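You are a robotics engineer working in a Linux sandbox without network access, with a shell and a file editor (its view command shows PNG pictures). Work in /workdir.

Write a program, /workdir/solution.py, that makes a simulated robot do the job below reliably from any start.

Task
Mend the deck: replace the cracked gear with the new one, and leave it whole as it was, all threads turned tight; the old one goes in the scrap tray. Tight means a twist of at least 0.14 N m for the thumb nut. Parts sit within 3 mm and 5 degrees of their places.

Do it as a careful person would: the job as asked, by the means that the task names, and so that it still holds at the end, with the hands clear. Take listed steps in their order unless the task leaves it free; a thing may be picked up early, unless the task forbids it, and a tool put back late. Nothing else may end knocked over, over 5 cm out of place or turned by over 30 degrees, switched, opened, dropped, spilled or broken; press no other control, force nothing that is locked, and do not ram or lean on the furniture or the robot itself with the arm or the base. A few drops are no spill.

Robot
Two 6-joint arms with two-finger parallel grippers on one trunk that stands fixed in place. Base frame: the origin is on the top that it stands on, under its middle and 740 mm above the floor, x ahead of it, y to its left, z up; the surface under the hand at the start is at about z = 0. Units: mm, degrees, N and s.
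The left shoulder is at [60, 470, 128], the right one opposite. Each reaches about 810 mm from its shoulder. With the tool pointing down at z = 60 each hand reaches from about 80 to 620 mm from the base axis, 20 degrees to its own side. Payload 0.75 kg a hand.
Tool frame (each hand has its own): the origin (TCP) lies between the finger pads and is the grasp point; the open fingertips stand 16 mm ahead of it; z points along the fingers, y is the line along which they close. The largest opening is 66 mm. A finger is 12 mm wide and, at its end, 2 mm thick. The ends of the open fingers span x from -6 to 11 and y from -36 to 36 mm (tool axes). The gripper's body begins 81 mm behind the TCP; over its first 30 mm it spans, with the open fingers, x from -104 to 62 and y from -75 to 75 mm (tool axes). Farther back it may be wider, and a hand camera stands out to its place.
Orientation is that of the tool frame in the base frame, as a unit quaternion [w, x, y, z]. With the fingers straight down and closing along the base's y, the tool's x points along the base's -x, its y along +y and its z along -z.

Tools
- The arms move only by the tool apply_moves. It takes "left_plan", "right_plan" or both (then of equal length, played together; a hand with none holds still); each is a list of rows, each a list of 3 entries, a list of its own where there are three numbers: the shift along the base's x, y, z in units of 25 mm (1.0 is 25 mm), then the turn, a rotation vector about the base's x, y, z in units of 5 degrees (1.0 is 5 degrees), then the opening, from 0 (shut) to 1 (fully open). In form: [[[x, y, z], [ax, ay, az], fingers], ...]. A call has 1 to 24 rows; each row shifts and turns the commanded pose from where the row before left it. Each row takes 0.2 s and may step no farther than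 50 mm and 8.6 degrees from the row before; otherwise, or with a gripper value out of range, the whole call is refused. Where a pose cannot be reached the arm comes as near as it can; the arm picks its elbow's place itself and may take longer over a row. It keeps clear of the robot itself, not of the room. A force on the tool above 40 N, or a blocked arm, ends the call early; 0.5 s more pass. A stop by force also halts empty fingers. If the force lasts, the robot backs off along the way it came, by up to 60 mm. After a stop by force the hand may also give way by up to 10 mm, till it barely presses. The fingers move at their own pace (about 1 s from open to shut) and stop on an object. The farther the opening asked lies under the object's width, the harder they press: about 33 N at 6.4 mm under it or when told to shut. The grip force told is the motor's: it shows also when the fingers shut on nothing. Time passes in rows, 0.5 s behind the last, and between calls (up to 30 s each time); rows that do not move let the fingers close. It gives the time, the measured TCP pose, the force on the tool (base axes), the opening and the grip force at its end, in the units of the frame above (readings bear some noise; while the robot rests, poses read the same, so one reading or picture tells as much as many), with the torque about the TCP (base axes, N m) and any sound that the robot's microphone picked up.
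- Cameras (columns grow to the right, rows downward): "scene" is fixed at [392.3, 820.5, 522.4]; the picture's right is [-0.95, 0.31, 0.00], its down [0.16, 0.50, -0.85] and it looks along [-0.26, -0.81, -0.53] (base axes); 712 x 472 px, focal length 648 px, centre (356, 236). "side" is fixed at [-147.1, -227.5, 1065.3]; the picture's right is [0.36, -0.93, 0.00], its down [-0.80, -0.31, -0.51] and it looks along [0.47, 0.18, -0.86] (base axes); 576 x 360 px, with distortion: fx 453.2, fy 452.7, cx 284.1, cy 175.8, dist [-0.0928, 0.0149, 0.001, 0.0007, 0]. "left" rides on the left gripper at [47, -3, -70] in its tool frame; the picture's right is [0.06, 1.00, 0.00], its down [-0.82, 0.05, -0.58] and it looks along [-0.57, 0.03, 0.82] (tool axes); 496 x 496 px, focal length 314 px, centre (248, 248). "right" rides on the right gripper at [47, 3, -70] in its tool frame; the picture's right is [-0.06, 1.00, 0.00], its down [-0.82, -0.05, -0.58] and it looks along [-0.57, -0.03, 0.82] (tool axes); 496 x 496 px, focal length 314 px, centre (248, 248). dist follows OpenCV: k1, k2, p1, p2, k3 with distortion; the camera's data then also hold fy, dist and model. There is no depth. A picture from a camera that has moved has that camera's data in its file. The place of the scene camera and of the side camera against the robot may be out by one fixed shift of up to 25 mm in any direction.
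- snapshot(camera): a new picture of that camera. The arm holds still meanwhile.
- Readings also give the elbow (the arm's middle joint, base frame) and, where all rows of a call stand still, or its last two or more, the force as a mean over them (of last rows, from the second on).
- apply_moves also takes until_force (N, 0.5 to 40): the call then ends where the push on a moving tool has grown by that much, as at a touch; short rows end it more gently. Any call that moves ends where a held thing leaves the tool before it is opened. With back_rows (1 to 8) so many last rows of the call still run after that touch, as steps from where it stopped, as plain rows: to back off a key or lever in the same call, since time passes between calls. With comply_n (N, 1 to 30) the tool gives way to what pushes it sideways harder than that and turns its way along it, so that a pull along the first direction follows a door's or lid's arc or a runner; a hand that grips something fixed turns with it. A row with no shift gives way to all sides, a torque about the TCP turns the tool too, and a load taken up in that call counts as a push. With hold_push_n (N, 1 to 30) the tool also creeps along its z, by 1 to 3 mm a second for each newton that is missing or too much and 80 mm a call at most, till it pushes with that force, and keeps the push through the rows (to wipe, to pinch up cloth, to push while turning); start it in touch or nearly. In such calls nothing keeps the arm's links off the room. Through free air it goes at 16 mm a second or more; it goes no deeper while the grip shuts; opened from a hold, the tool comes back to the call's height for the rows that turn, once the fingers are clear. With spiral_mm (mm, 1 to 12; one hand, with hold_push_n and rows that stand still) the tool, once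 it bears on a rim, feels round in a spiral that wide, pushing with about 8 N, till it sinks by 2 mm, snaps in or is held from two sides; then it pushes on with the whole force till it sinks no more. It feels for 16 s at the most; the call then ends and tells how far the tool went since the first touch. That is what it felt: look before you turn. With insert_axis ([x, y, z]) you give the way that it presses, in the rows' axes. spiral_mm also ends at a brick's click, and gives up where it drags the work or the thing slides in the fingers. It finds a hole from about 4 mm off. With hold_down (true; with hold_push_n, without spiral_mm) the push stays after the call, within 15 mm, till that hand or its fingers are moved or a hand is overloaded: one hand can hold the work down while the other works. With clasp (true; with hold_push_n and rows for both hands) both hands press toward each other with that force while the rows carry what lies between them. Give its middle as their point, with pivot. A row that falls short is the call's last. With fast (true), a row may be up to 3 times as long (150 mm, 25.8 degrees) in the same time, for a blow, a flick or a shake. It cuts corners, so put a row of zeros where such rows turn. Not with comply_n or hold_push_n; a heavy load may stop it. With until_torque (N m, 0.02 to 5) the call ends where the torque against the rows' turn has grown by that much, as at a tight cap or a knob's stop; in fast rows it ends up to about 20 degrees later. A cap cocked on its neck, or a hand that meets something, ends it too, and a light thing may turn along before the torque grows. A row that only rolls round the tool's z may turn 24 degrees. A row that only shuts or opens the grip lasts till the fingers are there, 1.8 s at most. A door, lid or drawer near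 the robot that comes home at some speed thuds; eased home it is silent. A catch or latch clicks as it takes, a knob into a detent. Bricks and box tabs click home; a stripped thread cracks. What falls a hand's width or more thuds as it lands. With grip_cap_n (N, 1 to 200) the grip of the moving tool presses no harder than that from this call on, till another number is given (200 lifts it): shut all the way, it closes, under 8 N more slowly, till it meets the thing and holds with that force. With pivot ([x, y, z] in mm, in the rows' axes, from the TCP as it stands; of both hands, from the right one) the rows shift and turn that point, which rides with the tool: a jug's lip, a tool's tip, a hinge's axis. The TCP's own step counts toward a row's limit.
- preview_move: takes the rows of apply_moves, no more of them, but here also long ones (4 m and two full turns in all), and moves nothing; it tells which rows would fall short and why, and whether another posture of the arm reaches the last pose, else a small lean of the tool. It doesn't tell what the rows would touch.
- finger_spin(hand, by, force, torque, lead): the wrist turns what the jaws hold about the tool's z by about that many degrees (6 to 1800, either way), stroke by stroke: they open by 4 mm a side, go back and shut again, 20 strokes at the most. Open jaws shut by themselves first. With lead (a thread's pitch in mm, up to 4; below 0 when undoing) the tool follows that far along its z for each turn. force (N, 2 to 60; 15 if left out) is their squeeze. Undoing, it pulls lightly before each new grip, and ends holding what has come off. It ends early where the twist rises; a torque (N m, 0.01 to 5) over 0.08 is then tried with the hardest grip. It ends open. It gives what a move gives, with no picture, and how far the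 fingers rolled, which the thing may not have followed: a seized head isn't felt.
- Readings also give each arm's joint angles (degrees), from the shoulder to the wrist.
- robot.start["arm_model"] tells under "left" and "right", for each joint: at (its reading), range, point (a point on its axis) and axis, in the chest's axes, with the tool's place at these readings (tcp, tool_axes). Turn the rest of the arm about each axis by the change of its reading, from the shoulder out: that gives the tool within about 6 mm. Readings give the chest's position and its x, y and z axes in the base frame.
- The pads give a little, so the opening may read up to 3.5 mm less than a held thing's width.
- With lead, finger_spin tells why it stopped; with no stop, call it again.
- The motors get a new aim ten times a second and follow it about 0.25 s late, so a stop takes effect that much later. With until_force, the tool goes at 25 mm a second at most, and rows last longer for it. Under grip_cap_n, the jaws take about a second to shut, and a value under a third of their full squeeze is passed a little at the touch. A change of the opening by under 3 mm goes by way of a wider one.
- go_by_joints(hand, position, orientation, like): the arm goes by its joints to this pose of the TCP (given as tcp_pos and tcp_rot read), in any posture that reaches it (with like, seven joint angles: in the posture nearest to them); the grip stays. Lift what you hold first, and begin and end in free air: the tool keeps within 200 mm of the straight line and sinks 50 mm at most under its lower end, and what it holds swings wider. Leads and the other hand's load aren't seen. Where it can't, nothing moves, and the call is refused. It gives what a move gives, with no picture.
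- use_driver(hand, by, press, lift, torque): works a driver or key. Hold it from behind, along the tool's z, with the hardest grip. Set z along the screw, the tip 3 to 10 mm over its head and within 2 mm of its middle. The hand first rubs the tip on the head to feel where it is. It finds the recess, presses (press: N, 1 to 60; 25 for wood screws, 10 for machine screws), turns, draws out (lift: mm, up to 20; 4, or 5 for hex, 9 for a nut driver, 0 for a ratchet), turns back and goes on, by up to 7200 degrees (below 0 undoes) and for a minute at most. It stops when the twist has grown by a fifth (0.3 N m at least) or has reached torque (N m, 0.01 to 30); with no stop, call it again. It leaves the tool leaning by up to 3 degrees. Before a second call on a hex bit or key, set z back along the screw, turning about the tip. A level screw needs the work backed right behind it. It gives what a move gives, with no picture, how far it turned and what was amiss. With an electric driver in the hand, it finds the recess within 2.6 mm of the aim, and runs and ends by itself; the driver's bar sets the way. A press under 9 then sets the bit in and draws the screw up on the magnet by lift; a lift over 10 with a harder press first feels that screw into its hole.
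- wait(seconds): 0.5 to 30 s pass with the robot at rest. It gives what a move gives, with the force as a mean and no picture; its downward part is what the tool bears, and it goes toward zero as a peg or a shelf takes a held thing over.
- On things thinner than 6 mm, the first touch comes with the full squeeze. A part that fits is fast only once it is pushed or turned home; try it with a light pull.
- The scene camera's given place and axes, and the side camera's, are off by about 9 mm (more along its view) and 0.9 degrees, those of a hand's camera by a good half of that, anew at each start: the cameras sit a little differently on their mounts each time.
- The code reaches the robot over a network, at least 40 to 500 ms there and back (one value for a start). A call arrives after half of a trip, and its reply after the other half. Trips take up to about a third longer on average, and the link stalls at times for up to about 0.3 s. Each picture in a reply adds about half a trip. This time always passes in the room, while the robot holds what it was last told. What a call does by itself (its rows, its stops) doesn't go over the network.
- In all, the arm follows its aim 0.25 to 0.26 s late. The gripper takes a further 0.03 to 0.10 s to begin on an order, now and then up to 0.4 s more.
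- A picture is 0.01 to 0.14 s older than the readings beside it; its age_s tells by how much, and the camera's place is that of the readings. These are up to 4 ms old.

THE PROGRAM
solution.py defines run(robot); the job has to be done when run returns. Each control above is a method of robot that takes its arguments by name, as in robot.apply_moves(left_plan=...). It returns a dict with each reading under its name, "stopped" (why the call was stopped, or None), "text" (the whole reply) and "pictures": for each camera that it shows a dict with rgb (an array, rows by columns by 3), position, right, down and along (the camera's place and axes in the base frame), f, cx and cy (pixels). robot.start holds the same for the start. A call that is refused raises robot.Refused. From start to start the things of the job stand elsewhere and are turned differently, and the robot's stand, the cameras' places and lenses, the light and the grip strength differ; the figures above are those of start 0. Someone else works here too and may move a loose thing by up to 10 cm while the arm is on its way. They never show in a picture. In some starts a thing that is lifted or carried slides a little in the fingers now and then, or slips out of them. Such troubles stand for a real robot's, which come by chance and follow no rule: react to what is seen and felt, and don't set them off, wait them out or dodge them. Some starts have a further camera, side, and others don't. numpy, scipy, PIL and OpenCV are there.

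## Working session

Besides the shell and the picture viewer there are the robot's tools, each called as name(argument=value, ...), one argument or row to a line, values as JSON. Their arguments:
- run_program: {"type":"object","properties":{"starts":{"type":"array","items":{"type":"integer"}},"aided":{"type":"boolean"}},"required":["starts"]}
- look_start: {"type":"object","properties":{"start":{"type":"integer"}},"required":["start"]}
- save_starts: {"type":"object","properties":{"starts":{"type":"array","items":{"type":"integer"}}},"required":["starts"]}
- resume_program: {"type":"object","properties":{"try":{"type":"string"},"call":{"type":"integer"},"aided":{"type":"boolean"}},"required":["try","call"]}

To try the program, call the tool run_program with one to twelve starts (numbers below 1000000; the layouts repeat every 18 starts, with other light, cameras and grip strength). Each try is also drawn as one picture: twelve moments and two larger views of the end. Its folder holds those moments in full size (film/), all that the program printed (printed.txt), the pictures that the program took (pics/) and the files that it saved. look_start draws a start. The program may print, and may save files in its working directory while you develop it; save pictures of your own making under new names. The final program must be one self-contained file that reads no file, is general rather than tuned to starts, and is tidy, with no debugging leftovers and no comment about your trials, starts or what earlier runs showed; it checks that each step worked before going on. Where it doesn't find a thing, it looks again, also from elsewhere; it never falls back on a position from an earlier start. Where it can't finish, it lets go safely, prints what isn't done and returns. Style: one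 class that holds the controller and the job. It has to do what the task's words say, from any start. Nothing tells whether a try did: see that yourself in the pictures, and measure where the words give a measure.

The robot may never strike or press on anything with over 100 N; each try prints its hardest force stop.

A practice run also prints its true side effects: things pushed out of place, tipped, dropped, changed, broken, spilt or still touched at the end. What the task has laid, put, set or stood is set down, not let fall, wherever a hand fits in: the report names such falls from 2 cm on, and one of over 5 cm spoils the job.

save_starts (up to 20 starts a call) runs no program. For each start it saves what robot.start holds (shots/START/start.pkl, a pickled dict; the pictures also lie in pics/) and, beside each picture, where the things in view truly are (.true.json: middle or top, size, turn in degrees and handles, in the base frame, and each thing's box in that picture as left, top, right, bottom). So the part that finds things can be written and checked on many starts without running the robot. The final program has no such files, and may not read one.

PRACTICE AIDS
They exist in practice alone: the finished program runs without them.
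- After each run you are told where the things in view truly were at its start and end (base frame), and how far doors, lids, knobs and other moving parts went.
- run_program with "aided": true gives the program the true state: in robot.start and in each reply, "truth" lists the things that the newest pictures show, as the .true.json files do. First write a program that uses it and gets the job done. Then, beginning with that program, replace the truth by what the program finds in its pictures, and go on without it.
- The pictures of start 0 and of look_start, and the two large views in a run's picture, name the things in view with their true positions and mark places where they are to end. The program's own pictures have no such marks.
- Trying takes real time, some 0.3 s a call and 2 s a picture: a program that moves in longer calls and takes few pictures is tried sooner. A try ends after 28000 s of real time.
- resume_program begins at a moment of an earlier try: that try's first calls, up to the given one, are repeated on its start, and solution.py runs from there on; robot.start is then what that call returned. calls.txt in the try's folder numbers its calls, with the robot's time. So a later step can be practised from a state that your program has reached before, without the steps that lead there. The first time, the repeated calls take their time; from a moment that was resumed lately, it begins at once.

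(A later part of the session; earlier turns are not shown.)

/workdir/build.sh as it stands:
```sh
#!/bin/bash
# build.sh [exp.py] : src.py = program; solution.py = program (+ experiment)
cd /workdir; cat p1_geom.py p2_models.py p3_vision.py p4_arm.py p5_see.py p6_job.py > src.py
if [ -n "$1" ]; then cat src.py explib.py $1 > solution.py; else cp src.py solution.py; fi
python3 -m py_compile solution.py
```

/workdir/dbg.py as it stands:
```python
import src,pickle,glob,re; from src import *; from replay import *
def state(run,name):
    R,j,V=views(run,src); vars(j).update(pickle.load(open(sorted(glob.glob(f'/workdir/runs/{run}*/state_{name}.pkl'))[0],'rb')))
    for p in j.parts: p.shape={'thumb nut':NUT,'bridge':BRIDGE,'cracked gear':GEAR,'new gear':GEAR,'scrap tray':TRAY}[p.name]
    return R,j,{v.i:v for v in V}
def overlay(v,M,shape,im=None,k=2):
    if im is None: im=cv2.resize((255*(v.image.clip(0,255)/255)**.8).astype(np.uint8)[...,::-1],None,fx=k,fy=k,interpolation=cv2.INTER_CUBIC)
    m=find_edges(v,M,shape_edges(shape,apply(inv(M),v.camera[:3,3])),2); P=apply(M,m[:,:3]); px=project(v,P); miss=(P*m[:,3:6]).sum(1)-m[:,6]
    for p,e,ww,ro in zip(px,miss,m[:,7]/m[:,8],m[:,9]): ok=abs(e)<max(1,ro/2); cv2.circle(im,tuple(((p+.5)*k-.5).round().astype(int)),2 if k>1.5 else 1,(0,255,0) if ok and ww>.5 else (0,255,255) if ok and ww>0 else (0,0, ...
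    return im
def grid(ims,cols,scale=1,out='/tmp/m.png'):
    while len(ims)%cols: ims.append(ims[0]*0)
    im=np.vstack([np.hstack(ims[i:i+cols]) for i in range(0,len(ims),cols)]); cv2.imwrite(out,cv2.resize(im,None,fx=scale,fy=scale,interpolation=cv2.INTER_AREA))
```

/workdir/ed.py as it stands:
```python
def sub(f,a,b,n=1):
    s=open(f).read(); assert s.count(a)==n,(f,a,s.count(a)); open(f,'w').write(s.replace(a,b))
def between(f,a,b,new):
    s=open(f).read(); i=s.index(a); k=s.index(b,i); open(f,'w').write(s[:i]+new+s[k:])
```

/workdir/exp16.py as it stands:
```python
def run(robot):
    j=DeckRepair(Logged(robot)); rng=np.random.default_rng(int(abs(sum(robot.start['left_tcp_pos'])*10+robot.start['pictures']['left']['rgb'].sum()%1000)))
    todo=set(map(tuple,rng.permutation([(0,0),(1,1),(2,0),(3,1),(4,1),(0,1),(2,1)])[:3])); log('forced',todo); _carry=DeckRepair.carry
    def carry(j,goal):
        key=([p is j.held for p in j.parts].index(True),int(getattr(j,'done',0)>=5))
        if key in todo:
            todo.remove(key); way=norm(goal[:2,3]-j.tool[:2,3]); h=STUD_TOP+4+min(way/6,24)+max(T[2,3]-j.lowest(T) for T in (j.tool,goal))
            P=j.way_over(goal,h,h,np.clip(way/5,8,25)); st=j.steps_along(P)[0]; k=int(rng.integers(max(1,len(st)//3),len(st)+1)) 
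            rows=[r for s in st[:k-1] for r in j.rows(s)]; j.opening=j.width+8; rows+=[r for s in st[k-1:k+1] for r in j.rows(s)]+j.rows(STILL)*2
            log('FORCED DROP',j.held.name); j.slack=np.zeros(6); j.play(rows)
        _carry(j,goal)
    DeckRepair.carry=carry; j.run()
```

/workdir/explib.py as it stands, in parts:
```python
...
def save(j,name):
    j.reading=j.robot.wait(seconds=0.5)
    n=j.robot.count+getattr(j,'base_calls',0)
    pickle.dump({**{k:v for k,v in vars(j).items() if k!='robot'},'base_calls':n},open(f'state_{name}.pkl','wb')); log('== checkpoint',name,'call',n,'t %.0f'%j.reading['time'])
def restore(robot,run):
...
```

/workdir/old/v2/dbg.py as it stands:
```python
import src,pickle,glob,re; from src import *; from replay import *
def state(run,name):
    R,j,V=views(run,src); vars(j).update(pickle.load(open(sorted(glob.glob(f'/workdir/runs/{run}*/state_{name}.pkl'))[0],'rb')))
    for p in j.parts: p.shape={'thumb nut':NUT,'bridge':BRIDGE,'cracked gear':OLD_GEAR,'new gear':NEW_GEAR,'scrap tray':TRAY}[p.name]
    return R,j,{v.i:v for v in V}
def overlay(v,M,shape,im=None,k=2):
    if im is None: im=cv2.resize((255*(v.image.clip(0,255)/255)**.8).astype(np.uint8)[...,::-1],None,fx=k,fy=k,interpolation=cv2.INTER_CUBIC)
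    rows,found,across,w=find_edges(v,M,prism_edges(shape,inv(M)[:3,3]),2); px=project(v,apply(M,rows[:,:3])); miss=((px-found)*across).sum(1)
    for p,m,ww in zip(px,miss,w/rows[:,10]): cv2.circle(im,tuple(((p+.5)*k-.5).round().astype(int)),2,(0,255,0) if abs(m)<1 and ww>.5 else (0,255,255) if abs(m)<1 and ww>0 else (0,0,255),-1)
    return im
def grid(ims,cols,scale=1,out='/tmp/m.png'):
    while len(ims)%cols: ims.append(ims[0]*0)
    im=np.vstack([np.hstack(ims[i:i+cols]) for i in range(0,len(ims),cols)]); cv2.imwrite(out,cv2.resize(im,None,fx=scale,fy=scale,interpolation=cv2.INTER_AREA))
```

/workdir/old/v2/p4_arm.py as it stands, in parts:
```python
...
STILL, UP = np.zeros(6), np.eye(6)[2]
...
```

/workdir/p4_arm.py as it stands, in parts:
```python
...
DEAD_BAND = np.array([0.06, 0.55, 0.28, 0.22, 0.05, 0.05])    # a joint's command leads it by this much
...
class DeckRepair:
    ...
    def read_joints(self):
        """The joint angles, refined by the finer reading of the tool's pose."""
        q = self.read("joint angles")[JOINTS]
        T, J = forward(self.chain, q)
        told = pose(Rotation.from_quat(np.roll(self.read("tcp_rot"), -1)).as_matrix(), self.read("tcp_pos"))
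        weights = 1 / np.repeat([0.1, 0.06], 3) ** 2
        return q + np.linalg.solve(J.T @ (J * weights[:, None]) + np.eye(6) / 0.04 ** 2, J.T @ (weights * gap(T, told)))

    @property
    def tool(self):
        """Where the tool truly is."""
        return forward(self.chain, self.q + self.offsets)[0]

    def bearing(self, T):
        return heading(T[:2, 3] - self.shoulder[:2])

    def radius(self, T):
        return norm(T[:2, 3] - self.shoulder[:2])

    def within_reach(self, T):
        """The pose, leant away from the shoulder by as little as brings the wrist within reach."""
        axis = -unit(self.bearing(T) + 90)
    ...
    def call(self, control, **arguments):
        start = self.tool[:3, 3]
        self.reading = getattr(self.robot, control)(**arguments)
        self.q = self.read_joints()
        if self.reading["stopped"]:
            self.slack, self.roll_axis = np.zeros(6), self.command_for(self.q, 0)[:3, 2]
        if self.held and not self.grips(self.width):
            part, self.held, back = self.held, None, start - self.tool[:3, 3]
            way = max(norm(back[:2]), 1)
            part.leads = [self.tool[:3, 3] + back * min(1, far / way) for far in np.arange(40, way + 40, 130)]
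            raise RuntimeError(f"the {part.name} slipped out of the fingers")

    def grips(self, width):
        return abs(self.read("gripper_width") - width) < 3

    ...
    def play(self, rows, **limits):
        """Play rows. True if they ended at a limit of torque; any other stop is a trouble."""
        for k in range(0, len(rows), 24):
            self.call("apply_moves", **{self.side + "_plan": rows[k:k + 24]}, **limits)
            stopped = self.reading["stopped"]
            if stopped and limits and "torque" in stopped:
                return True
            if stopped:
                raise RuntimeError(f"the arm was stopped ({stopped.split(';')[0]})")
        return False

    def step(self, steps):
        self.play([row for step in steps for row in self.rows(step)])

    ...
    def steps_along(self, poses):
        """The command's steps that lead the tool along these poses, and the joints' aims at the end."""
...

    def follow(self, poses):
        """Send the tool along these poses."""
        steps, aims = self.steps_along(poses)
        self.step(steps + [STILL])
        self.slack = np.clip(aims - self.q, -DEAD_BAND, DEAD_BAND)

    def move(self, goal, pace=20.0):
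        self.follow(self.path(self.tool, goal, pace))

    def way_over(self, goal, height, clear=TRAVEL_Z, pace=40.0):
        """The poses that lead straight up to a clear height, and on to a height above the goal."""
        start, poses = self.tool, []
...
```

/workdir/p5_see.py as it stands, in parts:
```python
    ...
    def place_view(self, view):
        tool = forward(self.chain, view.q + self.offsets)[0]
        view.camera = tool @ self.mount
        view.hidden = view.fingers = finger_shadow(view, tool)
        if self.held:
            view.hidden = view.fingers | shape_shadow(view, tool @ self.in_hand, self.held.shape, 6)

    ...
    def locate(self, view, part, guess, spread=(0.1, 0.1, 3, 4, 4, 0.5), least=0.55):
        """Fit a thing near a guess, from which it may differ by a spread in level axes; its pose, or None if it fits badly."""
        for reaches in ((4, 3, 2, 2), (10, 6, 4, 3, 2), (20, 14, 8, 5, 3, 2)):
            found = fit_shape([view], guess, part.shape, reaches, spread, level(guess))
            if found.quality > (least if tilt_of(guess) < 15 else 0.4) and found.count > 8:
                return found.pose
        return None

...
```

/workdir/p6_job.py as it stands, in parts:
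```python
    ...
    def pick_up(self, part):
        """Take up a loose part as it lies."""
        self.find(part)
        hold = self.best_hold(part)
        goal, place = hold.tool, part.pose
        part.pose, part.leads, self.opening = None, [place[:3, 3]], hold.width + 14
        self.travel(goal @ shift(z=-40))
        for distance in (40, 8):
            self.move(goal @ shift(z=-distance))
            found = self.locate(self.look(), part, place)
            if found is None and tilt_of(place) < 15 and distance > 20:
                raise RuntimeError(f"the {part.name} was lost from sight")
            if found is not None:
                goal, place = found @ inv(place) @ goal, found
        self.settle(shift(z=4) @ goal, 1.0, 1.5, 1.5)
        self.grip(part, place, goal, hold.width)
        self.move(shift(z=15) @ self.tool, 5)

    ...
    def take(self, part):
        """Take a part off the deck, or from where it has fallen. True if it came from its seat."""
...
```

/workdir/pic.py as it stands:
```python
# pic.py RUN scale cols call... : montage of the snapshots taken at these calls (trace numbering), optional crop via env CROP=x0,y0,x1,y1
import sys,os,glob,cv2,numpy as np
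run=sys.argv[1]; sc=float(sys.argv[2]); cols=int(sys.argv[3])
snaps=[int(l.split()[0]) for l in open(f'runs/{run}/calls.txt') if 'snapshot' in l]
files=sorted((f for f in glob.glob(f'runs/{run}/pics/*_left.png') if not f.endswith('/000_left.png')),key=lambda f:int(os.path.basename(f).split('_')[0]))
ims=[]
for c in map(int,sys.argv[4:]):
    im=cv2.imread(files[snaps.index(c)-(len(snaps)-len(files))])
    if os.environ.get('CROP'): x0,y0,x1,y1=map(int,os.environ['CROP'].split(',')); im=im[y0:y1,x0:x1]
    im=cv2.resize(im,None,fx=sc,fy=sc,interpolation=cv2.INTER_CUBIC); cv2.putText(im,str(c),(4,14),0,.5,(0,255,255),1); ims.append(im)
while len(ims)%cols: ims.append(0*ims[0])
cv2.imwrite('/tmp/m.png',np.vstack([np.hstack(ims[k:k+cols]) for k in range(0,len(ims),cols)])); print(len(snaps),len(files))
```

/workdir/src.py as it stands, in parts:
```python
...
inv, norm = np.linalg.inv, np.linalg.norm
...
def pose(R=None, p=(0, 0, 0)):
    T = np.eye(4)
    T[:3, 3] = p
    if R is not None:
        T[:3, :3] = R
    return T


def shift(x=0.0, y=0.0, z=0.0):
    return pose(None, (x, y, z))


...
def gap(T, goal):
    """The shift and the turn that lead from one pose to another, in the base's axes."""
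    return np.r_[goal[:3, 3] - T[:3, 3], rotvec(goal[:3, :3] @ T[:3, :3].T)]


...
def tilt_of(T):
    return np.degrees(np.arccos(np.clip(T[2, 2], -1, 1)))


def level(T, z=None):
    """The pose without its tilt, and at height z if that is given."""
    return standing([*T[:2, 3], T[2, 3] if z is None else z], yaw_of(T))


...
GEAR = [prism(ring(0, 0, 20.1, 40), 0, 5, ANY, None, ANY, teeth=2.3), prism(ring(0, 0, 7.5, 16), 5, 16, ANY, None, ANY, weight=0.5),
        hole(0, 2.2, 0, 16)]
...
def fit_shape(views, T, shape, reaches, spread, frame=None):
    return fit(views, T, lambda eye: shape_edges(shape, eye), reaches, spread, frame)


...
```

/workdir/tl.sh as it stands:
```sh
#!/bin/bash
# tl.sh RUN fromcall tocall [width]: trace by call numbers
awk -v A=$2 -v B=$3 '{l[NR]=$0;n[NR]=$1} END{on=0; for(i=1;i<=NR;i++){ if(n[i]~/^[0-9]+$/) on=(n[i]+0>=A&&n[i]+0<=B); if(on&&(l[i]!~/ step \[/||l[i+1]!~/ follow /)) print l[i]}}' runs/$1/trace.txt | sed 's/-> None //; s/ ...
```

resume_program(
  try="032_start45",
  call=24,
  aided=true,
)

```text
start 45: the program ran to its end; ended at 50 s after 11 calls; force stops 0; side effects: none; picture: runs/033_start45/film.png
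truly, at the start (base frame, mm): tape deck middle [199.0, 29.0, 34.0], turned -36.0 degrees; reel hub middle [191.0, 55.0, 41.0], turned -36.0 degrees; reel hub middle [226.0, 30.0, 41.0], turned -36.0 degrees; gear middle [371.0, 122.0, 8.0], turned -157.0 degrees; gear bridge middle [191.0, 18.0, 55.0], turned -36.0 degrees; thumb nut middle [149.0, 48.0, 65.0], turned -36.0 degrees; thumb nut middle [233.0, -12.0, 65.0], turned -36.0 degrees; cracked gear middle [191.0, 18.0, 41.0], turned -36.0 degrees; scrap tray top [414.0, -50.0, 4.0], turned -150.0 degrees; scrap tray middle [414.0, -50.0, 10.0], turned -150.0 degrees; top frame middle [346.0, -265.0, 13.0], turned -92.0 degrees; leaflet middle [623.0, 98.0, 133.0], turned -90.0 degrees; switch board middle [346.0, -385.0, 6.0], turned -87.0 degrees; leaflet middle [615.0, -405.0, 133.0], turned -90.0 degrees; keypad case middle [346.0, -510.0, 13.0], turned -90.0 degrees
truly, at the end (base frame, mm): tape deck middle [199.0, 29.0, 34.0], turned -36.0 degrees; reel hub middle [191.0, 55.0, 41.0], turned -36.0 degrees; reel hub middle [226.0, 30.0, 41.0], turned -36.0 degrees; gear middle [371.0, 122.0, 8.0], turned -157.0 degrees; gear bridge middle [191.0, 18.0, 55.0], turned -36.0 degrees; thumb nut middle [149.0, 48.0, 65.0], turned -36.0 degrees; thumb nut middle [233.0, -12.0, 65.0], turned -36.0 degrees; cracked gear middle [191.0, 18.0, 41.0], turned -36.0 degrees; scrap tray top [414.0, -50.0, 4.0], turned -150.0 degrees; scrap tray middle [414.0, -50.0, 10.0], turned -150.0 degrees; keypad case middle [346.0, -510.0, 13.0], turned -90.0 degrees; switch board middle [346.0, -385.0, 6.0], turned -87.0 degrees; top frame middle [346.0, -265.0, 13.0], turned -92.0 degrees; leaflet middle [615.0, -405.0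, 133.0], turned -90.0 degrees; leaflet middle [623.0, 98.0, 133.0], turned -90.0 degrees
[(0, 'ok'), (1, 'ok'), (2, 'ok'), (3, 'ok'), (4, 'ok'), (6, 'ok'), (8, 'ok'), (11, 'ok'), (15, 'refused'), (20, 'refused')]
```

```bash
cd /workdir && python3 - <<'E'
from ed import *
sub('p4_arm.py','''        if self.reading["stopped"]:
            self.slack, self.roll_axis''','''        if self.reading["stopped"] or self.fell_short:
            self.slack, self.roll_axis''')
sub('p4_arm.py','''    def grips(self, width):''','''    @property
    def fell_short(self):
        """Whether the last call ended early, at a pose that the arm couldn't take."""
        return "out of reach" in self.reading["text"]

    def grips(self, width):''')
sub('p4_arm.py','''                raise RuntimeError(f"the arm was stopped ({stopped.split(';')[0]})")
        return False''','''                raise RuntimeError(f"the arm was stopped ({stopped.split(';')[0]})")
            if self.fell_short:
                break
        return False''')
between('p4_arm.py','    def follow(self, poses):','    def move(self, goal','''    def follow(self, poses):
        """Send the tool along these poses; where it falls short of one, go on with the next."""
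        for _ in range(3):
            steps, aims = self.steps_along(poses)
            self.step(steps + [STILL])
            if not self.fell_short:
                self.slack = np.clip(aims - self.q, -DEAD_BAND, DEAD_BAND)
                return
            poses = poses[np.argmin([norm(gap(self.tool, T)) for T in poses]) + 1:] or poses[-1:]

''')
sub('p5_see.py','''        for reaches in ((4, 3, 2, 2), (10, 6, 4, 3, 2), (20, 14, 8, 5, 3, 2)):
            found = fit_shape([view], guess, part.shape, reaches, spread, level(guess))''','''        for reaches, rise in (((4, 3, 2, 2), 0), ((10, 6, 4, 3, 2), 0), ((20, 14, 8, 5, 3, 2), 0), ((14, 10, 6, 4, 3, 2), 3)):
            found = fit_shape([view], guess, part.shape, reaches, (*spread[:5], max(spread[5], rise)), level(guess))''')
sub('p6_job.py','''            self.move(goal @ shift(z=-distance))
            found = self.locate''','''            self.move(goal @ shift(z=-distance))
            if self.push > 15:
                raise RuntimeError(f"the hand met something on its way to the {part.name}")
            found = self.locate''')
E
./build.sh exp16.py; cat > an74.py <<'E'
from dbg import *
np.set_printoptions(precision=1,suppress=True)
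R,j,V=state('032_start50','t04'); j.held=None
for c,g in ((294,[396.2,90.3,1.2]),(320,[396.4,89.8,1.2]),(338,[396.4,90,1.4]),(356,[396.4,90,1.4]),(426,[396.5,89.6,1]),(428,[394.7,91.8,.6])):
    v=V[c]; j.place_view(v); G=shift(*g); T=j.locate(v,j.new_gear,G); f=fit_shape([v],G,GEAR,(14, 10, 6, 4, 3, 2),(0.1,0.1,3,4,4,3),level(G))
    print(c,None if T is None else T[:3,3],f.pose[:3,3],'%.2f'%f.quality)
E
python3 an74.py
```

```text
294 [396.3  90.8  -3.1] [396.3  90.8  -3.1] 0.92
320 [396.3  90.3  -3.8] [396.3  90.3  -3.8] 0.90
338 [396.1  90.5  -3.7] [396.1  90.5  -3.7] 0.94
356 [396.2  90.5  -3.4] [396.2  90.5  -3.4] 0.91
426 [396.1  90.4  -3.6] [396.1  90.4  -3.6] 0.93
428 [396.2  89.5  -4.3] [396.2  89.5  -4.3] 0.86
```

```bash
cd /workdir && python3 - <<'E'
from ed import *
between('p5_see.py','    def locate(self, view','    def place_deck','''    def locate(self, view, part, guess, spread=(0.1, 0.1, 3, 4, 4, 0.5), least=0.55):
        """Fit a thing near a guess, from which it may differ by a spread in level axes; its pose, or None if it fits badly.

        The last trial also doubts the guess's height, and counts only if it fits clearly better.
        """
        best, least = None, least if tilt_of(guess) < 15 else 0.4
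        for reaches, rise in (((4, 3, 2, 2), 0), ((10, 6, 4, 3, 2), 0), ((20, 14, 8, 5, 3, 2), 0), ((14, 10, 6, 4, 3, 2), 3)):
            found = fit_shape([view], guess, part.shape, reaches, (*spread[:5], max(spread[5], rise)), level(guess))
            if found.count > 8 and found.quality > least + 0.05 * rise:
                best, least = found.pose, found.quality
            if least > 0.7:
                break
        return best

''')
E
./build.sh exp16.py; python3 an74.py
```

```text
294 [396.3  90.8  -3.1] [396.3  90.8  -3.1] 0.92
320 [396.3  90.3  -3.8] [396.3  90.3  -3.8] 0.90
338 [396.1  90.5  -3.7] [396.1  90.5  -3.7] 0.94
356 [396.2  90.5  -3.4] [396.2  90.5  -3.4] 0.91
426 [396.1  90.4  -3.6] [396.1  90.4  -3.6] 0.93
428 [396.2  89.5  -4.3] [396.2  89.5  -4.3] 0.86
```

run_program(
  starts=[45,50,55,56,57,58,59,61],
  aided=true,
)

```text
start 45: the program ran to its end; ended at 886 s after 477 calls; force stops 0; side effects: none; picture: runs/034_start45/film.png
truly, at the start (base frame, mm): tape deck middle [199.0, 29.0, 34.0], turned -36.0 degrees; reel hub middle [191.0, 55.0, 41.0], turned -36.0 degrees; reel hub middle [226.0, 30.0, 41.0], turned -36.0 degrees; gear middle [371.0, 122.0, 8.0], turned -157.0 degrees; gear bridge middle [191.0, 18.0, 55.0], turned -36.0 degrees; thumb nut middle [149.0, 48.0, 65.0], turned -36.0 degrees; thumb nut middle [233.0, -12.0, 65.0], turned -36.0 degrees; cracked gear middle [191.0, 18.0, 41.0], turned -36.0 degrees; scrap tray top [414.0, -50.0, 4.0], turned -150.0 degrees; scrap tray middle [414.0, -50.0, 10.0], turned -150.0 degrees; top frame middle [346.0, -265.0, 13.0], turned -92.0 degrees; leaflet middle [623.0, 98.0, 133.0], turned -90.0 degrees; switch board middle [346.0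, -385.0, 6.0], turned -87.0 degrees; leaflet middle [615.0, -405.0, 133.0], turned -90.0 degrees; keypad case middle [346.0, -510.0, 13.0], turned -90.0 degrees
truly, at the end (base frame, mm): tape deck middle [199.0, 37.0, 34.0], turned -36.0 degrees; reel hub middle [192.0, 62.0, 41.0], turned -36.0 degrees; reel hub middle [226.0, 38.0, 41.0], turned -36.0 degrees; gear middle [191.0, 26.0, 41.0], turned -52.0 degrees; gear bridge middle [191.0, 25.0, 54.0], turned -36.0 degrees; thumb nut middle [149.0, 57.0, 65.0], turned 122.0 degrees; thumb nut middle [233.0, -5.0, 65.0], turned 118.0 degrees; cracked gear middle [414.0, -50.0, 12.0], turned -145.0 degrees; scrap tray top [414.0, -50.0, 4.0], turned -150.0 degrees; scrap tray middle [414.0, -50.0, 10.0], turned -150.0 degrees; keypad case middle [346.0, -510.0, 13.0], turned -90.0 degrees; switch board middle [346.0, -385.0, 6.0], turned -87.0 degrees; top frame middle [346.0, -265.0, 13.0], turned -92.0 degrees; leaflet middle [615.0, -405.0, 133.0], turned -90.0 degrees; leaflet middle [623.0, 98.0, 133.0], turned -90.0 degrees
Trouble: the thumb nut slipped out of the fingers.
Trouble: the bridge slipped out of the fingers.
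Trouble: the thumb nut slipped out of the fingers.
The deck is mended.

start 50: the program ran to its end; ended at 1054 s after 551 calls; force stops 0; side effects: none; picture: runs/034_start50/film.png
truly, at the start (base frame, mm): tape deck middle [245.0, 78.0, 34.0], turned -80.0 degrees; reel hub middle [257.0, 102.0, 41.0], turned -80.0 degrees; reel hub middle [264.0, 60.0, 41.0], turned -80.0 degrees; gear middle [431.0, 103.0, 8.0], turned 154.0 degrees; gear bridge middle [231.0, 76.0, 55.0], turned -80.0 degrees; thumb nut middle [222.0, 127.0, 65.0], turned -80.0 degrees; thumb nut middle [240.0, 25.0, 65.0], turned -80.0 degrees; cracked gear middle [231.0, 76.0, 41.0], turned -80.0 degrees; scrap tray top [401.0, -87.0, 4.0], turned 170.0 degrees; scrap tray middle [401.0, -87.0, 10.0], turned 170.0 degrees; leaflet middle [613.0, 32.0, 133.0], turned -84.0 degrees; top frame middle [346.0, -365.0, 13.0], turned -92.0 degrees
truly, at the end (base frame, mm): tape deck middle [234.0, 87.0, 34.0], turned -85.0 degrees; reel hub middle [248.0, 109.0, 41.0], turned -85.0 degrees; reel hub middle [252.0, 67.0, 41.0], turned -85.0 degrees; gear middle [220.0, 86.0, 41.0], turned -165.0 degrees; gear bridge middle [220.0, 86.0, 54.0], turned -85.0 degrees; thumb nut middle [216.0, 138.0, 65.0], turned -165.0 degrees; thumb nut middle [225.0, 34.0, 65.0], turned 59.0 degrees; cracked gear middle [399.0, -80.0, 12.0], turned -174.0 degrees; scrap tray top [401.0, -87.0, 4.0], turned 170.0 degrees; scrap tray middle [401.0, -87.0, 10.0], turned 170.0 degrees; switch board middle [346.0, -485.0, 6.0], turned -87.0 degrees; top frame middle [346.0, -365.0, 13.0], turned -92.0 degrees; keypad case middle [346.0, -610.0, 13.0], turned -90.0 degrees; leaflet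 middle [613.0, 32.0, 133.0], turned -84.0 degrees; leaflet middle [615.0, -505.0, 133.0], turned -90.0 degrees
Trouble: the thumb nut slipped out of the fingers.
Trouble: the cracked gear slipped out of the fingers.
Trouble: the new gear slipped out of the fingers.
The deck is mended.

start 55: the program ran to its end; ended at 949 s after 464 calls; force stops 0; side effects: none; picture: runs/034_start55/film.png
truly, at the start (base frame, mm): tape deck middle [214.0, 112.0, 34.0], turned -95.0 degrees; reel hub middle [232.0, 132.0, 41.0], turned -95.0 degrees; reel hub middle [228.0, 90.0, 41.0], turned -95.0 degrees; gear middle [357.0, 209.0, 8.0], turned 46.0 degrees; gear bridge middle [200.0, 114.0, 55.0], turned -95.0 degrees; thumb nut middle [204.0, 165.0, 65.0], turned -95.0 degrees; thumb nut middle [195.0, 62.0, 65.0], turned -95.0 degrees; cracked gear middle [200.0, 114.0, 41.0], turned -95.0 degrees; scrap tray top [300.0, -100.0, 4.0], turned 159.0 degrees; scrap tray middle [300.0, -100.0, 10.0], turned 159.0 degrees; leaflet middle [571.0, 50.0, 133.0], turned -88.0 degrees; top frame middle [296.0, -315.0, 13.0], turned -92.0 degrees
truly, at the end (base frame, mm): tape deck middle [202.0, 129.0, 34.0], turned -97.0 degrees; reel hub middle [221.0, 147.0, 41.0], turned -97.0 degrees; reel hub middle [215.0, 105.0, 41.0], turned -97.0 degrees; gear middle [189.0, 130.0, 41.0], turned 66.0 degrees; gear bridge middle [188.0, 130.0, 54.0], turned -97.0 degrees; thumb nut middle [195.0, 182.0, 65.0], turned 61.0 degrees; thumb nut middle [182.0, 79.0, 65.0], turned 56.0 degrees; cracked gear middle [299.0, -96.0, 12.0], turned -157.0 degrees; scrap tray top [300.0, -100.0, 4.0], turned 159.0 degrees; scrap tray middle [300.0, -100.0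, 10.0], turned 159.0 degrees; switch board middle [296.0, -435.0, 6.0], turned -87.0 degrees; keypad case middle [296.0, -560.0, 13.0], turned -90.0 degrees; top frame middle [296.0, -315.0, 13.0], turned -92.0 degrees; leaflet middle [565.0, -455.0, 133.0], turned -90.0 degrees; leaflet middle [571.0, 50.0, 133.0], turned -88.0 degrees
Trouble: the thumb nut slipped out of the fingers.
Trouble: the bridge slipped out of the fingers.
Trouble: the bridge slipped out of the fingers.
The deck is mended.

start 56: the program ran to its end; ended at 964 s after 460 calls; force stops 0; side effects: none; picture: runs/034_start56/film.png
truly, at the start (base frame, mm): tape deck middle [73.0, 222.0, 34.0], turned -38.0 degrees; reel hub middle [66.0, 248.0, 41.0], turned -38.0 degrees; reel hub middle [100.0, 222.0, 41.0], turned -38.0 degrees; gear middle [223.0, 315.0, 8.0], turned -5.0 degrees; gear bridge middle [65.0, 211.0, 55.0], turned -38.0 degrees; thumb nut middle [23.0, 243.0, 65.0], turned -38.0 degrees; thumb nut middle [106.0, 180.0, 65.0], turned -38.0 degrees; cracked gear middle [65.0, 211.0, 41.0], turned -38.0 degrees; scrap tray top [251.0, 150.0, 4.0], turned 164.0 degrees; leaflet middle [465.0, -255.0, 133.0], turned -90.0 degrees; leaflet middle [440.0, 278.0, 133.0], turned -89.0 degrees; keypad case middle [196.0, -360.0, 13.0], turned -90.0 degrees; switch board middle [196.0, -235.0, 6.0], turned -87.0 degrees; scrap tray middle [251.0, 150.0, 10.0], turned 164.0 degrees; top frame middle [196.0, -115.0, 13.0], turned -92.0 degrees
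truly, at the end (base frame, mm): tape deck middle [76.0, 240.0, 34.0], turned -37.0 degrees; reel hub middle [69.0, 265.0, 41.0], turned -37.0 degrees; reel hub middle [103.0, 239.0, 41.0], turned -37.0 degrees; gear middle [68.0, 228.0, 41.0], turned 87.0 degrees; gear bridge middle [68.0, 228.0, 54.0], turned -37.0 degrees; thumb nut middle [26.0, 260.0, 65.0], turned 119.0 degrees; thumb nut middle [110.0, 197.0, 65.0], turned 125.0 degrees; cracked gear middle [250.0, 150.0, 12.0], turned -146.0 degrees; scrap tray top [251.0, 150.0, 4.0], turned 164.0 degrees; scrap tray middle [251.0, 150.0, 10.0], turned 164.0 degrees; leaflet middle [465.0, -255.0, 133.0], turned -90.0 degrees; keypad case middle [196.0, -360.0, 13.0], turned -90.0 degrees; leaflet middle [440.0, 278.0, 133.0], turned -89.0 degrees; switch board middle [196.0, -235.0, 6.0], turned -87.0 degrees; top frame middle [196.0, -115.0, 13.0], turned -92.0 degrees
Trouble: the bridge slipped out of the fingers.
Trouble: the thumb nut slipped out of the fingers.
Trouble: the thumb nut slipped out of the fingers.
The deck is mended.

start 57: the program ran to its end; ended at 973 s after 556 calls; force stops 0; side effects: none; picture: runs/034_start57/film.png
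truly, at the start (base frame, mm): tape deck middle [198.0, 75.0, 34.0], turned -108.0 degrees; reel hub middle [220.0, 90.0, 41.0], turned -108.0 degrees; reel hub middle [206.0, 50.0, 41.0], turned -108.0 degrees; gear middle [403.0, 110.0, 8.0], turned 114.0 degrees; gear bridge middle [185.0, 80.0, 55.0], turned -108.0 degrees; thumb nut middle [201.0, 129.0, 65.0], turned -108.0 degrees; thumb nut middle [168.0, 30.0, 65.0], turned -108.0 degrees; cracked gear middle [185.0, 80.0, 41.0], turned -108.0 degrees; scrap tray top [392.0, -32.0, 4.0], turned 3.0 degrees; scrap tray middle [392.0, -32.0, 10.0], turned 3.0 degrees; leaflet middle [602.0, 61.0, 133.0], turned -98.0 degrees; top frame middle [346.0, -265.0, 13.0], turned -92.0 degrees; switch board middle [346.0, -385.0, 6.0], turned -87.0 degrees
truly, at the end (base frame, mm): tape deck middle [191.0, 84.0, 34.0], turned -110.0 degrees; reel hub middle [214.0, 99.0, 41.0], turned -110.0 degrees; reel hub middle [199.0, 59.0, 41.0], turned -110.0 degrees; gear middle [178.0, 89.0, 41.0], turned 177.0 degrees; gear bridge middle [178.0, 89.0, 54.0], turned -110.0 degrees; thumb nut middle [196.0, 138.0, 65.0], turned 54.0 degrees; thumb nut middle [161.0, 40.0, 65.0], turned 52.0 degrees; cracked gear middle [391.0, -34.0, 12.0], turned -165.0 degrees; scrap tray top [393.0, -33.0, 4.0], turned 3.0 degrees; keypad case middle [346.0, -510.0, 13.0], turned -90.0 degrees; switch board middle [346.0, -385.0, 6.0], turned -87.0 degrees; scrap tray middle [393.0, -33.0, 10.0], turned 3.0 degrees; top frame middle [346.0, -265.0, 13.0], turned -92.0 degrees; leaflet middle [615.0, -405.0, 133.0], turned -90.0 degrees
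Trouble: the new gear slipped out of the fingers.
Trouble: the new gear slipped out of the fingers.
Trouble: the new gear isn't seen in the fingers.
Trouble: the thumb nut slipped out of the fingers.
Trouble: the thumb nut slipped out of the fingers.
The deck is mended.

start 58: the program ran to its end; ended at 1195 s after 648 calls; force stops 0; side effects: none; picture: runs/034_start58/film.png
truly, at the start (base frame, mm): tape deck middle [262.0, 115.0, 34.0], turned -84.0 degrees; reel hub middle [276.0, 138.0, 41.0], turned -84.0 degrees; reel hub middle [281.0, 96.0, 41.0], turned -84.0 degrees; gear middle [380.0, -28.0, 8.0], turned -33.0 degrees; gear bridge middle [249.0, 113.0, 55.0], turned -84.0 degrees; thumb nut middle [243.0, 165.0, 65.0], turned -84.0 degrees; thumb nut middle [254.0, 62.0, 65.0], turned -84.0 degrees; cracked gear middle [249.0, 113.0, 41.0], turned -84.0 degrees; scrap tray top [251.0, -90.0, 4.0], turned -57.0 degrees; scrap tray middle [251.0, -90.0, 10.0], turned -57.0 degrees; leaflet middle [544.0, 139.0, 133.0], turned -91.0 degrees; top frame middle [296.0, -315.0, 13.0], turned -92.0 degrees
truly, at the end (base frame, mm): tape deck middle [257.0, 123.0, 34.0], turned -86.0 degrees; reel hub middle [272.0, 145.0, 41.0], turned -86.0 degrees; reel hub middle [275.0, 103.0, 41.0], turned -86.0 degrees; gear middle [243.0, 123.0, 41.0], turned 48.0 degrees; gear bridge middle [244.0, 122.0, 54.0], turned -86.0 degrees; thumb nut middle [240.0, 174.0, 65.0], turned 139.0 degrees; thumb nut middle [247.0, 70.0, 65.0], turned -28.0 degrees; cracked gear middle [250.0, -89.0, 12.0], turned -162.0 degrees; scrap tray top [251.0, -90.0, 4.0], turned -57.0 degrees; scrap tray middle [251.0, -90.0, 10.0], turned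 -57.0 degrees; switch board middle [296.0, -435.0, 6.0], turned -87.0 degrees; keypad case middle [296.0, -560.0, 13.0], turned -90.0 degrees; leaflet middle [544.0, 139.0, 133.0], turned -91.0 degrees; top frame middle [296.0, -315.0, 13.0], turned -92.0 degrees; leaflet middle [565.0, -455.0, 133.0], turned -90.0 degrees
Trouble: the new gear doesn't go on its pin.
Trouble: the bridge slipped out of the fingers.
Trouble: the thumb nut slipped out of the fingers.
Trouble: the thumb nut slipped out of the fingers.
The deck is mended.

start 59: the program ran to its end; ended at 925 s after 486 calls; force stops 0; side effects: none; picture: runs/034_start59/film.png
truly, at the start (base frame, mm): tape deck middle [185.0, 102.0, 34.0], turned -35.0 degrees; reel hub middle [177.0, 128.0, 41.0], turned -35.0 degrees; reel hub middle [212.0, 103.0, 41.0], turned -35.0 degrees; gear middle [369.0, 155.0, 8.0], turned -29.0 degrees; gear bridge middle [177.0, 91.0, 55.0], turned -35.0 degrees; thumb nut middle [135.0, 121.0, 65.0], turned -35.0 degrees; thumb nut middle [220.0, 61.0, 65.0], turned -35.0 degrees; cracked gear middle [177.0, 91.0, 41.0], turned -35.0 degrees; scrap tray top [396.0, -6.0, 4.0], turned -131.0 degrees; scrap tray middle [396.0, -6.0, 10.0], turned -131.0 degrees; top frame middle [346.0, -265.0, 13.0], turned -92.0 degrees; leaflet middle [600.0, 128.0, 133.0], turned -91.0 degrees; switch board middle [346.0, -385.0, 6.0], turned -87.0 degrees
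truly, at the end (base frame, mm): tape deck middle [186.0, 117.0, 34.0], turned -34.0 degrees; reel hub middle [177.0, 142.0, 41.0], turned -35.0 degrees; reel hub middle [212.0, 118.0, 41.0], turned -35.0 degrees; gear middle [178.0, 106.0, 41.0], turned 70.0 degrees; gear bridge middle [178.0, 105.0, 54.0], turned -34.0 degrees; thumb nut middle [135.0, 135.0, 65.0], turned 119.0 degrees; thumb nut middle [221.0, 76.0, 65.0], turned 113.0 degrees; cracked gear middle [395.0, -4.0, 12.0], turned -45.0 degrees; scrap tray top [396.0, -6.0, 4.0], turned -131.0 degrees; scrap tray middle [396.0, -6.0, 10.0], turned -131.0 degrees; keypad case middle [346.0, -510.0, 13.0], turned -90.0 degrees; switch board middle [346.0, -385.0, 6.0], turned -87.0 degrees; top frame middle [346.0, -265.0, 13.0], turned -92.0 degrees; leaflet middle [600.0, 128.0, 133.0], turned -91.0 degrees; leaflet middle [615.0, -405.0, 133.0], turned -90.0 degrees
Trouble: the cracked gear slipped out of the fingers.
Trouble: the new gear slipped out of the fingers.
Trouble: the bridge slipped out of the fingers.
The deck is mended.

start 61: the program ran to its end; ended at 1084 s after 523 calls; force stops 0; side effects: none; picture: runs/034_start61/film.png
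truly, at the start (base frame, mm): tape deck middle [234.0, 82.0, 34.0], turned -63.0 degrees; reel hub middle [239.0, 108.0, 41.0], turned -63.0 degrees; reel hub middle [258.0, 70.0, 41.0], turned -63.0 degrees; gear middle [400.0, 104.0, 8.0], turned 10.0 degrees; gear bridge middle [222.0, 76.0, 55.0], turned -63.0 degrees; thumb nut middle [198.0, 122.0, 65.0], turned -63.0 degrees; thumb nut middle [246.0, 29.0, 65.0], turned -63.0 degrees; cracked gear middle [222.0, 76.0, 41.0], turned -63.0 degrees; scrap tray top [277.0, 253.0, 4.0], turned 79.0 degrees; top frame middle [296.0, -215.0, 13.0], turned -92.0 degrees; scrap tray middle [277.0, 253.0, 10.0], turned 79.0 degrees; leaflet middle [565.0, 140.0, 133.0], turned -90.0 degrees; switch board middle [296.0, -335.0, 6.0], turned -87.0 degrees; leaflet middle [565.0, -355.0, 133.0], turned -90.0 degrees
truly, at the end (base frame, mm): tape deck middle [228.0, 91.0, 34.0], turned -68.0 degrees; reel hub middle [235.0, 117.0, 41.0], turned -72.0 degrees; reel hub middle [251.0, 77.0, 41.0], turned -67.0 degrees; gear middle [215.0, 86.0, 41.0], turned 164.0 degrees; gear bridge middle [216.0, 86.0, 54.0], turned -68.0 degrees; thumb nut middle [196.0, 134.0, 65.0], turned 84.0 degrees; thumb nut middle [235.0, 37.0, 65.0], turned 85.0 degrees; cracked gear middle [276.0, 253.0, 12.0], turned -135.0 degrees; scrap tray top [277.0, 253.0, 4.0], turned 79.0 degrees; scrap tray middle [277.0, 253.0, 10.0], turned 79.0 degrees; keypad case middle [296.0, -460.0, 13.0], turned -90.0 degrees; switch board middle [296.0, -335.0, 6.0], turned -87.0 degrees; top frame middle [296.0, -215.0, 13.0], turned -92.0 degrees; leaflet middle [565.0, 140.0, 133.0], turned -90.0 degrees; leaflet middle [565.0, -355.0, 133.0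], turned -90.0 degrees
Trouble: the thumb nut slipped out of the fingers.
Trouble: the new gear slipped out of the fingers.
Trouble: the thumb nut slipped out of the fingers.
Trouble: the thumb nut was lost from sight.
The deck is mended.
```

```bash
cd /workdir && mkdir -p old/v7 && cp p?_*.py old/v7/; cat an58.py | head -30; for r in 58 57 61; do echo "== $r"; grep checkpoint runs/034_start$r/trace.txt | tr '\n' ';' | sed 's/== checkpoint//g; s/ t [0-9]*;/;/g'; echo; grep RAISED runs/034_start$r/trace.txt | awk '{if(r==$1)next; r=$1; print}' | cut -c1-100; done
```

```text
from dbg import *
from devlib import load
import sys
for run in sys.argv[2:]:
  L=load(run); o=''
  for i,(n,kw,r) in enumerate(L):
    if i<int(sys.argv[1]): continue
    if n=='snapshot' and r.get('truth'):
        d=[t for t in r['truth'] if t['name']=='tape deck']
        if d:
            D=standing(d[0]['centre'],d[0]['yaw']); s=' '.join('%s%.0f/z%.0f'%('AB'[int(apply(inv(D),t['centre'])[0]>0)],wrap(t['yaw']-d[0]['yaw']),t['centre'][2]) for t in r['truth'] if t['name']=='thumb nut' and t['centre'][2]>60)
            if s!=globals().get('last'): o+='\n%d %s deck %.0f: '%(i,s,d[0]['yaw'])
            last=s
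    if n=='apply_moves' and 'until_torque' in kw:
        o+=' [%.0f lim %.2f %s Tz %.2f z%.0f w%.1f]'%(r['left_joint angles'][6]-q0,kw['until_torque'],'STOP' if r['stopped'] else '',r['left_wrist_torque'][2],r['left_tcp_pos'][2],r['left_gripper_width'])
    if 'left_joint angles' in r: q0=r['left_joint angles'][6]
  print(run,o)
== 58
 s01 call 24; s02 call 25; s03 call 80; s04 call 135; s05 call 156; s06 call 180; t01 call 237; s07 call 274; t02 call 288; s08 call 353; t03 call 367; s09 call 474; t04 call 490; s10 call 644; t05 call 645;
 236 t429 insert RAISED the new gear doesn't go on its pin
 287 t500 insert RAISED the bridge slipped out of the fingers
 366 t638 insert RAISED the thumb nut slipped out of the fingers
 489 t889 insert RAISED the thumb nut slipped out of the fingers
== 57
 s01 call 24; s02 call 25; s03 call 77; s04 call 145; s05 call 169; s06 call 193; t01 call 208; t02 call 239; t03 call 273; s07 call 337; s08 call 364; t04 call 379; s09 call 455; t05 call 469; s10 call 552; t06 call 553;
 207 t367 insert RAISED the new gear slipped out of the fingers
 238 t425 step RAISED the new gear slipped out of the fingers
 272 t486 insert RAISED the new gear isn't seen in the fingers
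 378 t636 insert RAISED the thumb nut slipped out of the fingers
 468 t808 insert RAISED the thumb nut slipped out of the fingers
== 61
 s01 call 24; s02 call 25; t01 call 71; s03 call 96; s04 call 155; s05 call 180; s06 call 208; t02 call 222; s07 call 269; s08 call 296; t03 call 310; t04 call 362; s09 call 446; s10 call 519; t05 call 520;
 221 t457 insert RAISED the new gear slipped out of the fingers
 309 t608 insert RAISED the thumb nut slipped out of the fingers
 361 t729 pick_up RAISED the thumb nut was lost from sight
```

```bash
cd /workdir && ./tl.sh 034_start58 181 274 190 | grep -v "fit_deck\|follow\|can_reach" | grep -v "step \[5\]" | sed 's/Tz[^ ]* //' | cut -c1-165 | head -60; CROP=98,60,398,360 python3 pic.py 034_start58 1.1 4 $(grep snapshot runs/034_start58/calls.txt | awk '$1>=190 && $1<=236 {print $1}' | head -8)
```

```text
 182 t350 spots ns new gear [364.81 -30.56 0.33 -0. -0. -0.04] 150 -> [1] ['1.00']
 182 t350 seek_part ns new gear [364.81 -30.56 0.33 -0. -0. -0.04] 150 -> q0.85 n53 
 182 t350 confirm new gear -> True 
 182 t350 easiest new gear [4320] -> ns cost 0.7 w 13.7 at [365.73 -33.53 21.83] yaw -79 lean [0. 0. 0.]
 185 t353 locate ns new gear [365.36 -31.56 0.33 0. 0. -4.36] -> [364.94 -31.14 -0.29 0.02 0.01 -4.56] 
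 187 t355 locate ns new gear [364.94 -31.14 -0.29 0.02 0.01 -4.56] -> [365.14 -31.36 -0.63 0.06 0.01 -4.97] 
 197 t372 settle [365.49 -33.35 24.87 -79.97] 1.00 1.50 1.50 n10 miss [-0.03 -0.39 0.59 0.17 0.1 0.15]
 198 t373 step [3] [364.89 -32.15 19.26] F[3.1, -4.9, 1.4] w27.6
 199 t374 set_fingers 0 [364.65 -32.93 19.38]F[3.0, -5.5, 3.0] w13.6 g32.8
 199 t374 grip new gear [365.14 -31.36 -0.63 0.06 0.01 -4.97] [365.49 -33.35 20.87 -79.97] 13.70 [ -1.52 0. -20. 0. 0.24 -0. ] F[3.0, -5.5, 3.0] w13.6
 200 t376 pick_up new gear 
 201 t380 carry [234.24 113.79 74. 4.59] 
 202 t380 see_held ns -> True [ -0.46 0.07 -17.52 0. 2.38 0. ]
 204 t382 see_held ns -> True [ -0.56 0.04 -17.49 0.09 3.79 -0. ]
 209 t390 settle [232.08 113.23 74.02 4.59] 0.40 1.00 3 n5 miss [ 0.1 -0.19 -1.14 -0.09 0.13 0.16]
 210 t393 step [10] [231.92 112.74 74.98] foot 57.50 F[-3.3, 5.8, 25.6] w13.6
 211 t394 step [2] [232.08 112.69 75.12] foot 57.64 F[-3.8, 5.4, 17.1] w13.6
 213 t395 see_held ns -> True [ -0.71 -0. -17.58 0.11 4.77 -0.01]
 215 t397 see_held ns -> True [ -0.73 -0.02 -17.6 0.11 4.91 -0.01]
 221 t407 settle [232.12 113.64 74.07 4.6 ] 0.40 1.00 3 n6 miss [ 0.37 -0.26 -1. 0. -0.07 0.1 ]
 222 t410 step [10] [231.99 112.21 74.89] foot 57.29 F[-2.7, 3.6, 22.9] w13.6
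 223 t410 step [2] [232.18 112.05 75.06] foot 57.46 F[-3.3, 3.2, 15.0] w13.6
 225 t412 see_held ns -> True [ -0.65 -0.01 -17.54 0.12 4.46 -0.01]
 227 t413 see_held ns -> True [ -0.75 -0.01 -17.62 0.11 5.04 -0.01]
 233 t424 settle [231.77 113.54 74.42 4.65] 0.40 1.00 3 n6 miss [ 0.4 -0.03 -0.93 0.09 0.03 0.02]
 234 t426 step [10] [231.21 113.21 75.03] foot 57.42 F[-1.3, 1.6, 23.2] w13.6
 235 t427 step [2] [231.43 113.31 75.28] foot 57.67 F[-1.8, 1.9, 12.3] w13.6
 236 t429 insert RAISED the new gear doesn't go on its pin
== checkpoint t01 call 237 t 430
 238 t431 free_place new gear -> [228. 228. 0. 0. 0. 0.] 
 238 t431 easiest new gear [72] -> ns cost 0.0 w 13.7 at [227.58 228.68 17.61] yaw -55 lean [ 0.11 -5.04 0. ]
 239 t435 carry [227.58 228.68 17.61 -55.23] 
 240 t435 see_held ns -> True [ -0.31 -0.09 -17.19 0.06 2.35 0. ]
 243 t440 step [4] [228. 226.71 22.13] F[0.9, -0.3, -0.4] w13.6
 244 t441 set_fingers 23.70 [228.3 225.2 23.02]F[0.7, -1.0, -0.8] w23.4 g0.1
 244 t441 release 
 245 t443 set_down [227.58 228.68 17.61 -55.23] [228. 228. 0. 0. 0. 0.] 
 247 t445 find_deck 
 249 t448 locate ns new gear [232.84 113.52 32.78 -0.03 0.05 -85.38] [6] 0.57 
 249 t448 on_seat new gear -> False [('gear', [243.0, 227.0, 8.0], -10.0, 0), ('gear bridge', [119.0, 115.0, 5.0], -82.0, 0), ('cracked gear', [250.0, -89.0, 12.0], 
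 249 t448 easiest new gear [4320] -> ns cost 0.0 w 13.7 at [229.71 225.12 24.8 ] yaw -55 lean [0. 0. 0.]
 251 t451 spots ns new gear [228.56 226.76 3.3 0. 0. -55.1 ] 150 -> [1] ['1.00']
 251 t451 seek_part ns new gear [228.56 226.76 3.3 0. 0. -55.1 ] 150 -> q0.88 n52 
 251 t451 confirm new gear -> True 
 251 t451 easiest new gear [4320] -> ns cost 0.1 w 13.7 at [231.73 221.78 24.8 ] yaw -58 lean [ 0. 0. -0.]
 254 t454 locate ns new gear [230.68 223.48 3.3 0. 0. 1.71] -> [230.47 223.3 -2.2 0. 0.01 1.96] 
 256 t456 locate ns new gear [230.47 223.3 -2.2 0. 0.01 1.96] -> [230.38 223.1 -1.88 0.01 0.01 2.39] 
 257 t458 settle [231.45 221.41 23.62 -57.61] 1.00 1.50 1.50 n1 miss [ 0.31 0.61 -1.04 -0.04 -0.38 0.47]
 258 t459 step [3] [231.02 221.11 21.64] F[-0.1, 0.0, 1.1] w27.6
 259 t460 step [3] [231.2 220.95 20.39] F[0.0, -0.8, 7.4] w27.6
 260 t462 set_fingers 0 [232.06 220.93 20.42]F[-0.7, -0.2, 11.5] w13.6 g32.6
 260 t462 grip new gear [230.38 223.1 -1.88 0.01 0.01 2.39] [231.45 221.41 19.62 -57.61] 13.70 [ -3.4 0.01 -20.82 0.2 0.1 -0. ] F[-0.7, -0.2, 11.5] w13.6
 261 t463 pick_up new gear 
 262 t466 carry [236.16 113.86 74.82 4.62] 
 263 t466 see_held ns -> True [ -3.24 0.14 -20.15 0.15 1.09 -0.02]
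 265 t468 see_held ns -> True [ -3.25 0.15 -20.12 0.12 1.3 -0.03]
 267 t472 settle [235.66 113.56 76.66 4.65] 0.40 1.00 3 n2 miss [ 0.1 0.35 -0.65 -0.06 -0.05 0.12]
 268 t474 step [10] [234.57 113.52 65.82] foot 45.65 F[2.3, -4.6, 2.9] w13.6
 269 t476 step [3] [234.98 113.32 60.81] foot 40.62 F[0.2, -0.2, 0.3] w13.6
 270 t477 step [4] [234.94 113.08 54.05] foot 33.86 F[-0.4, 0.5, 1.3] w13.6
130 130
```

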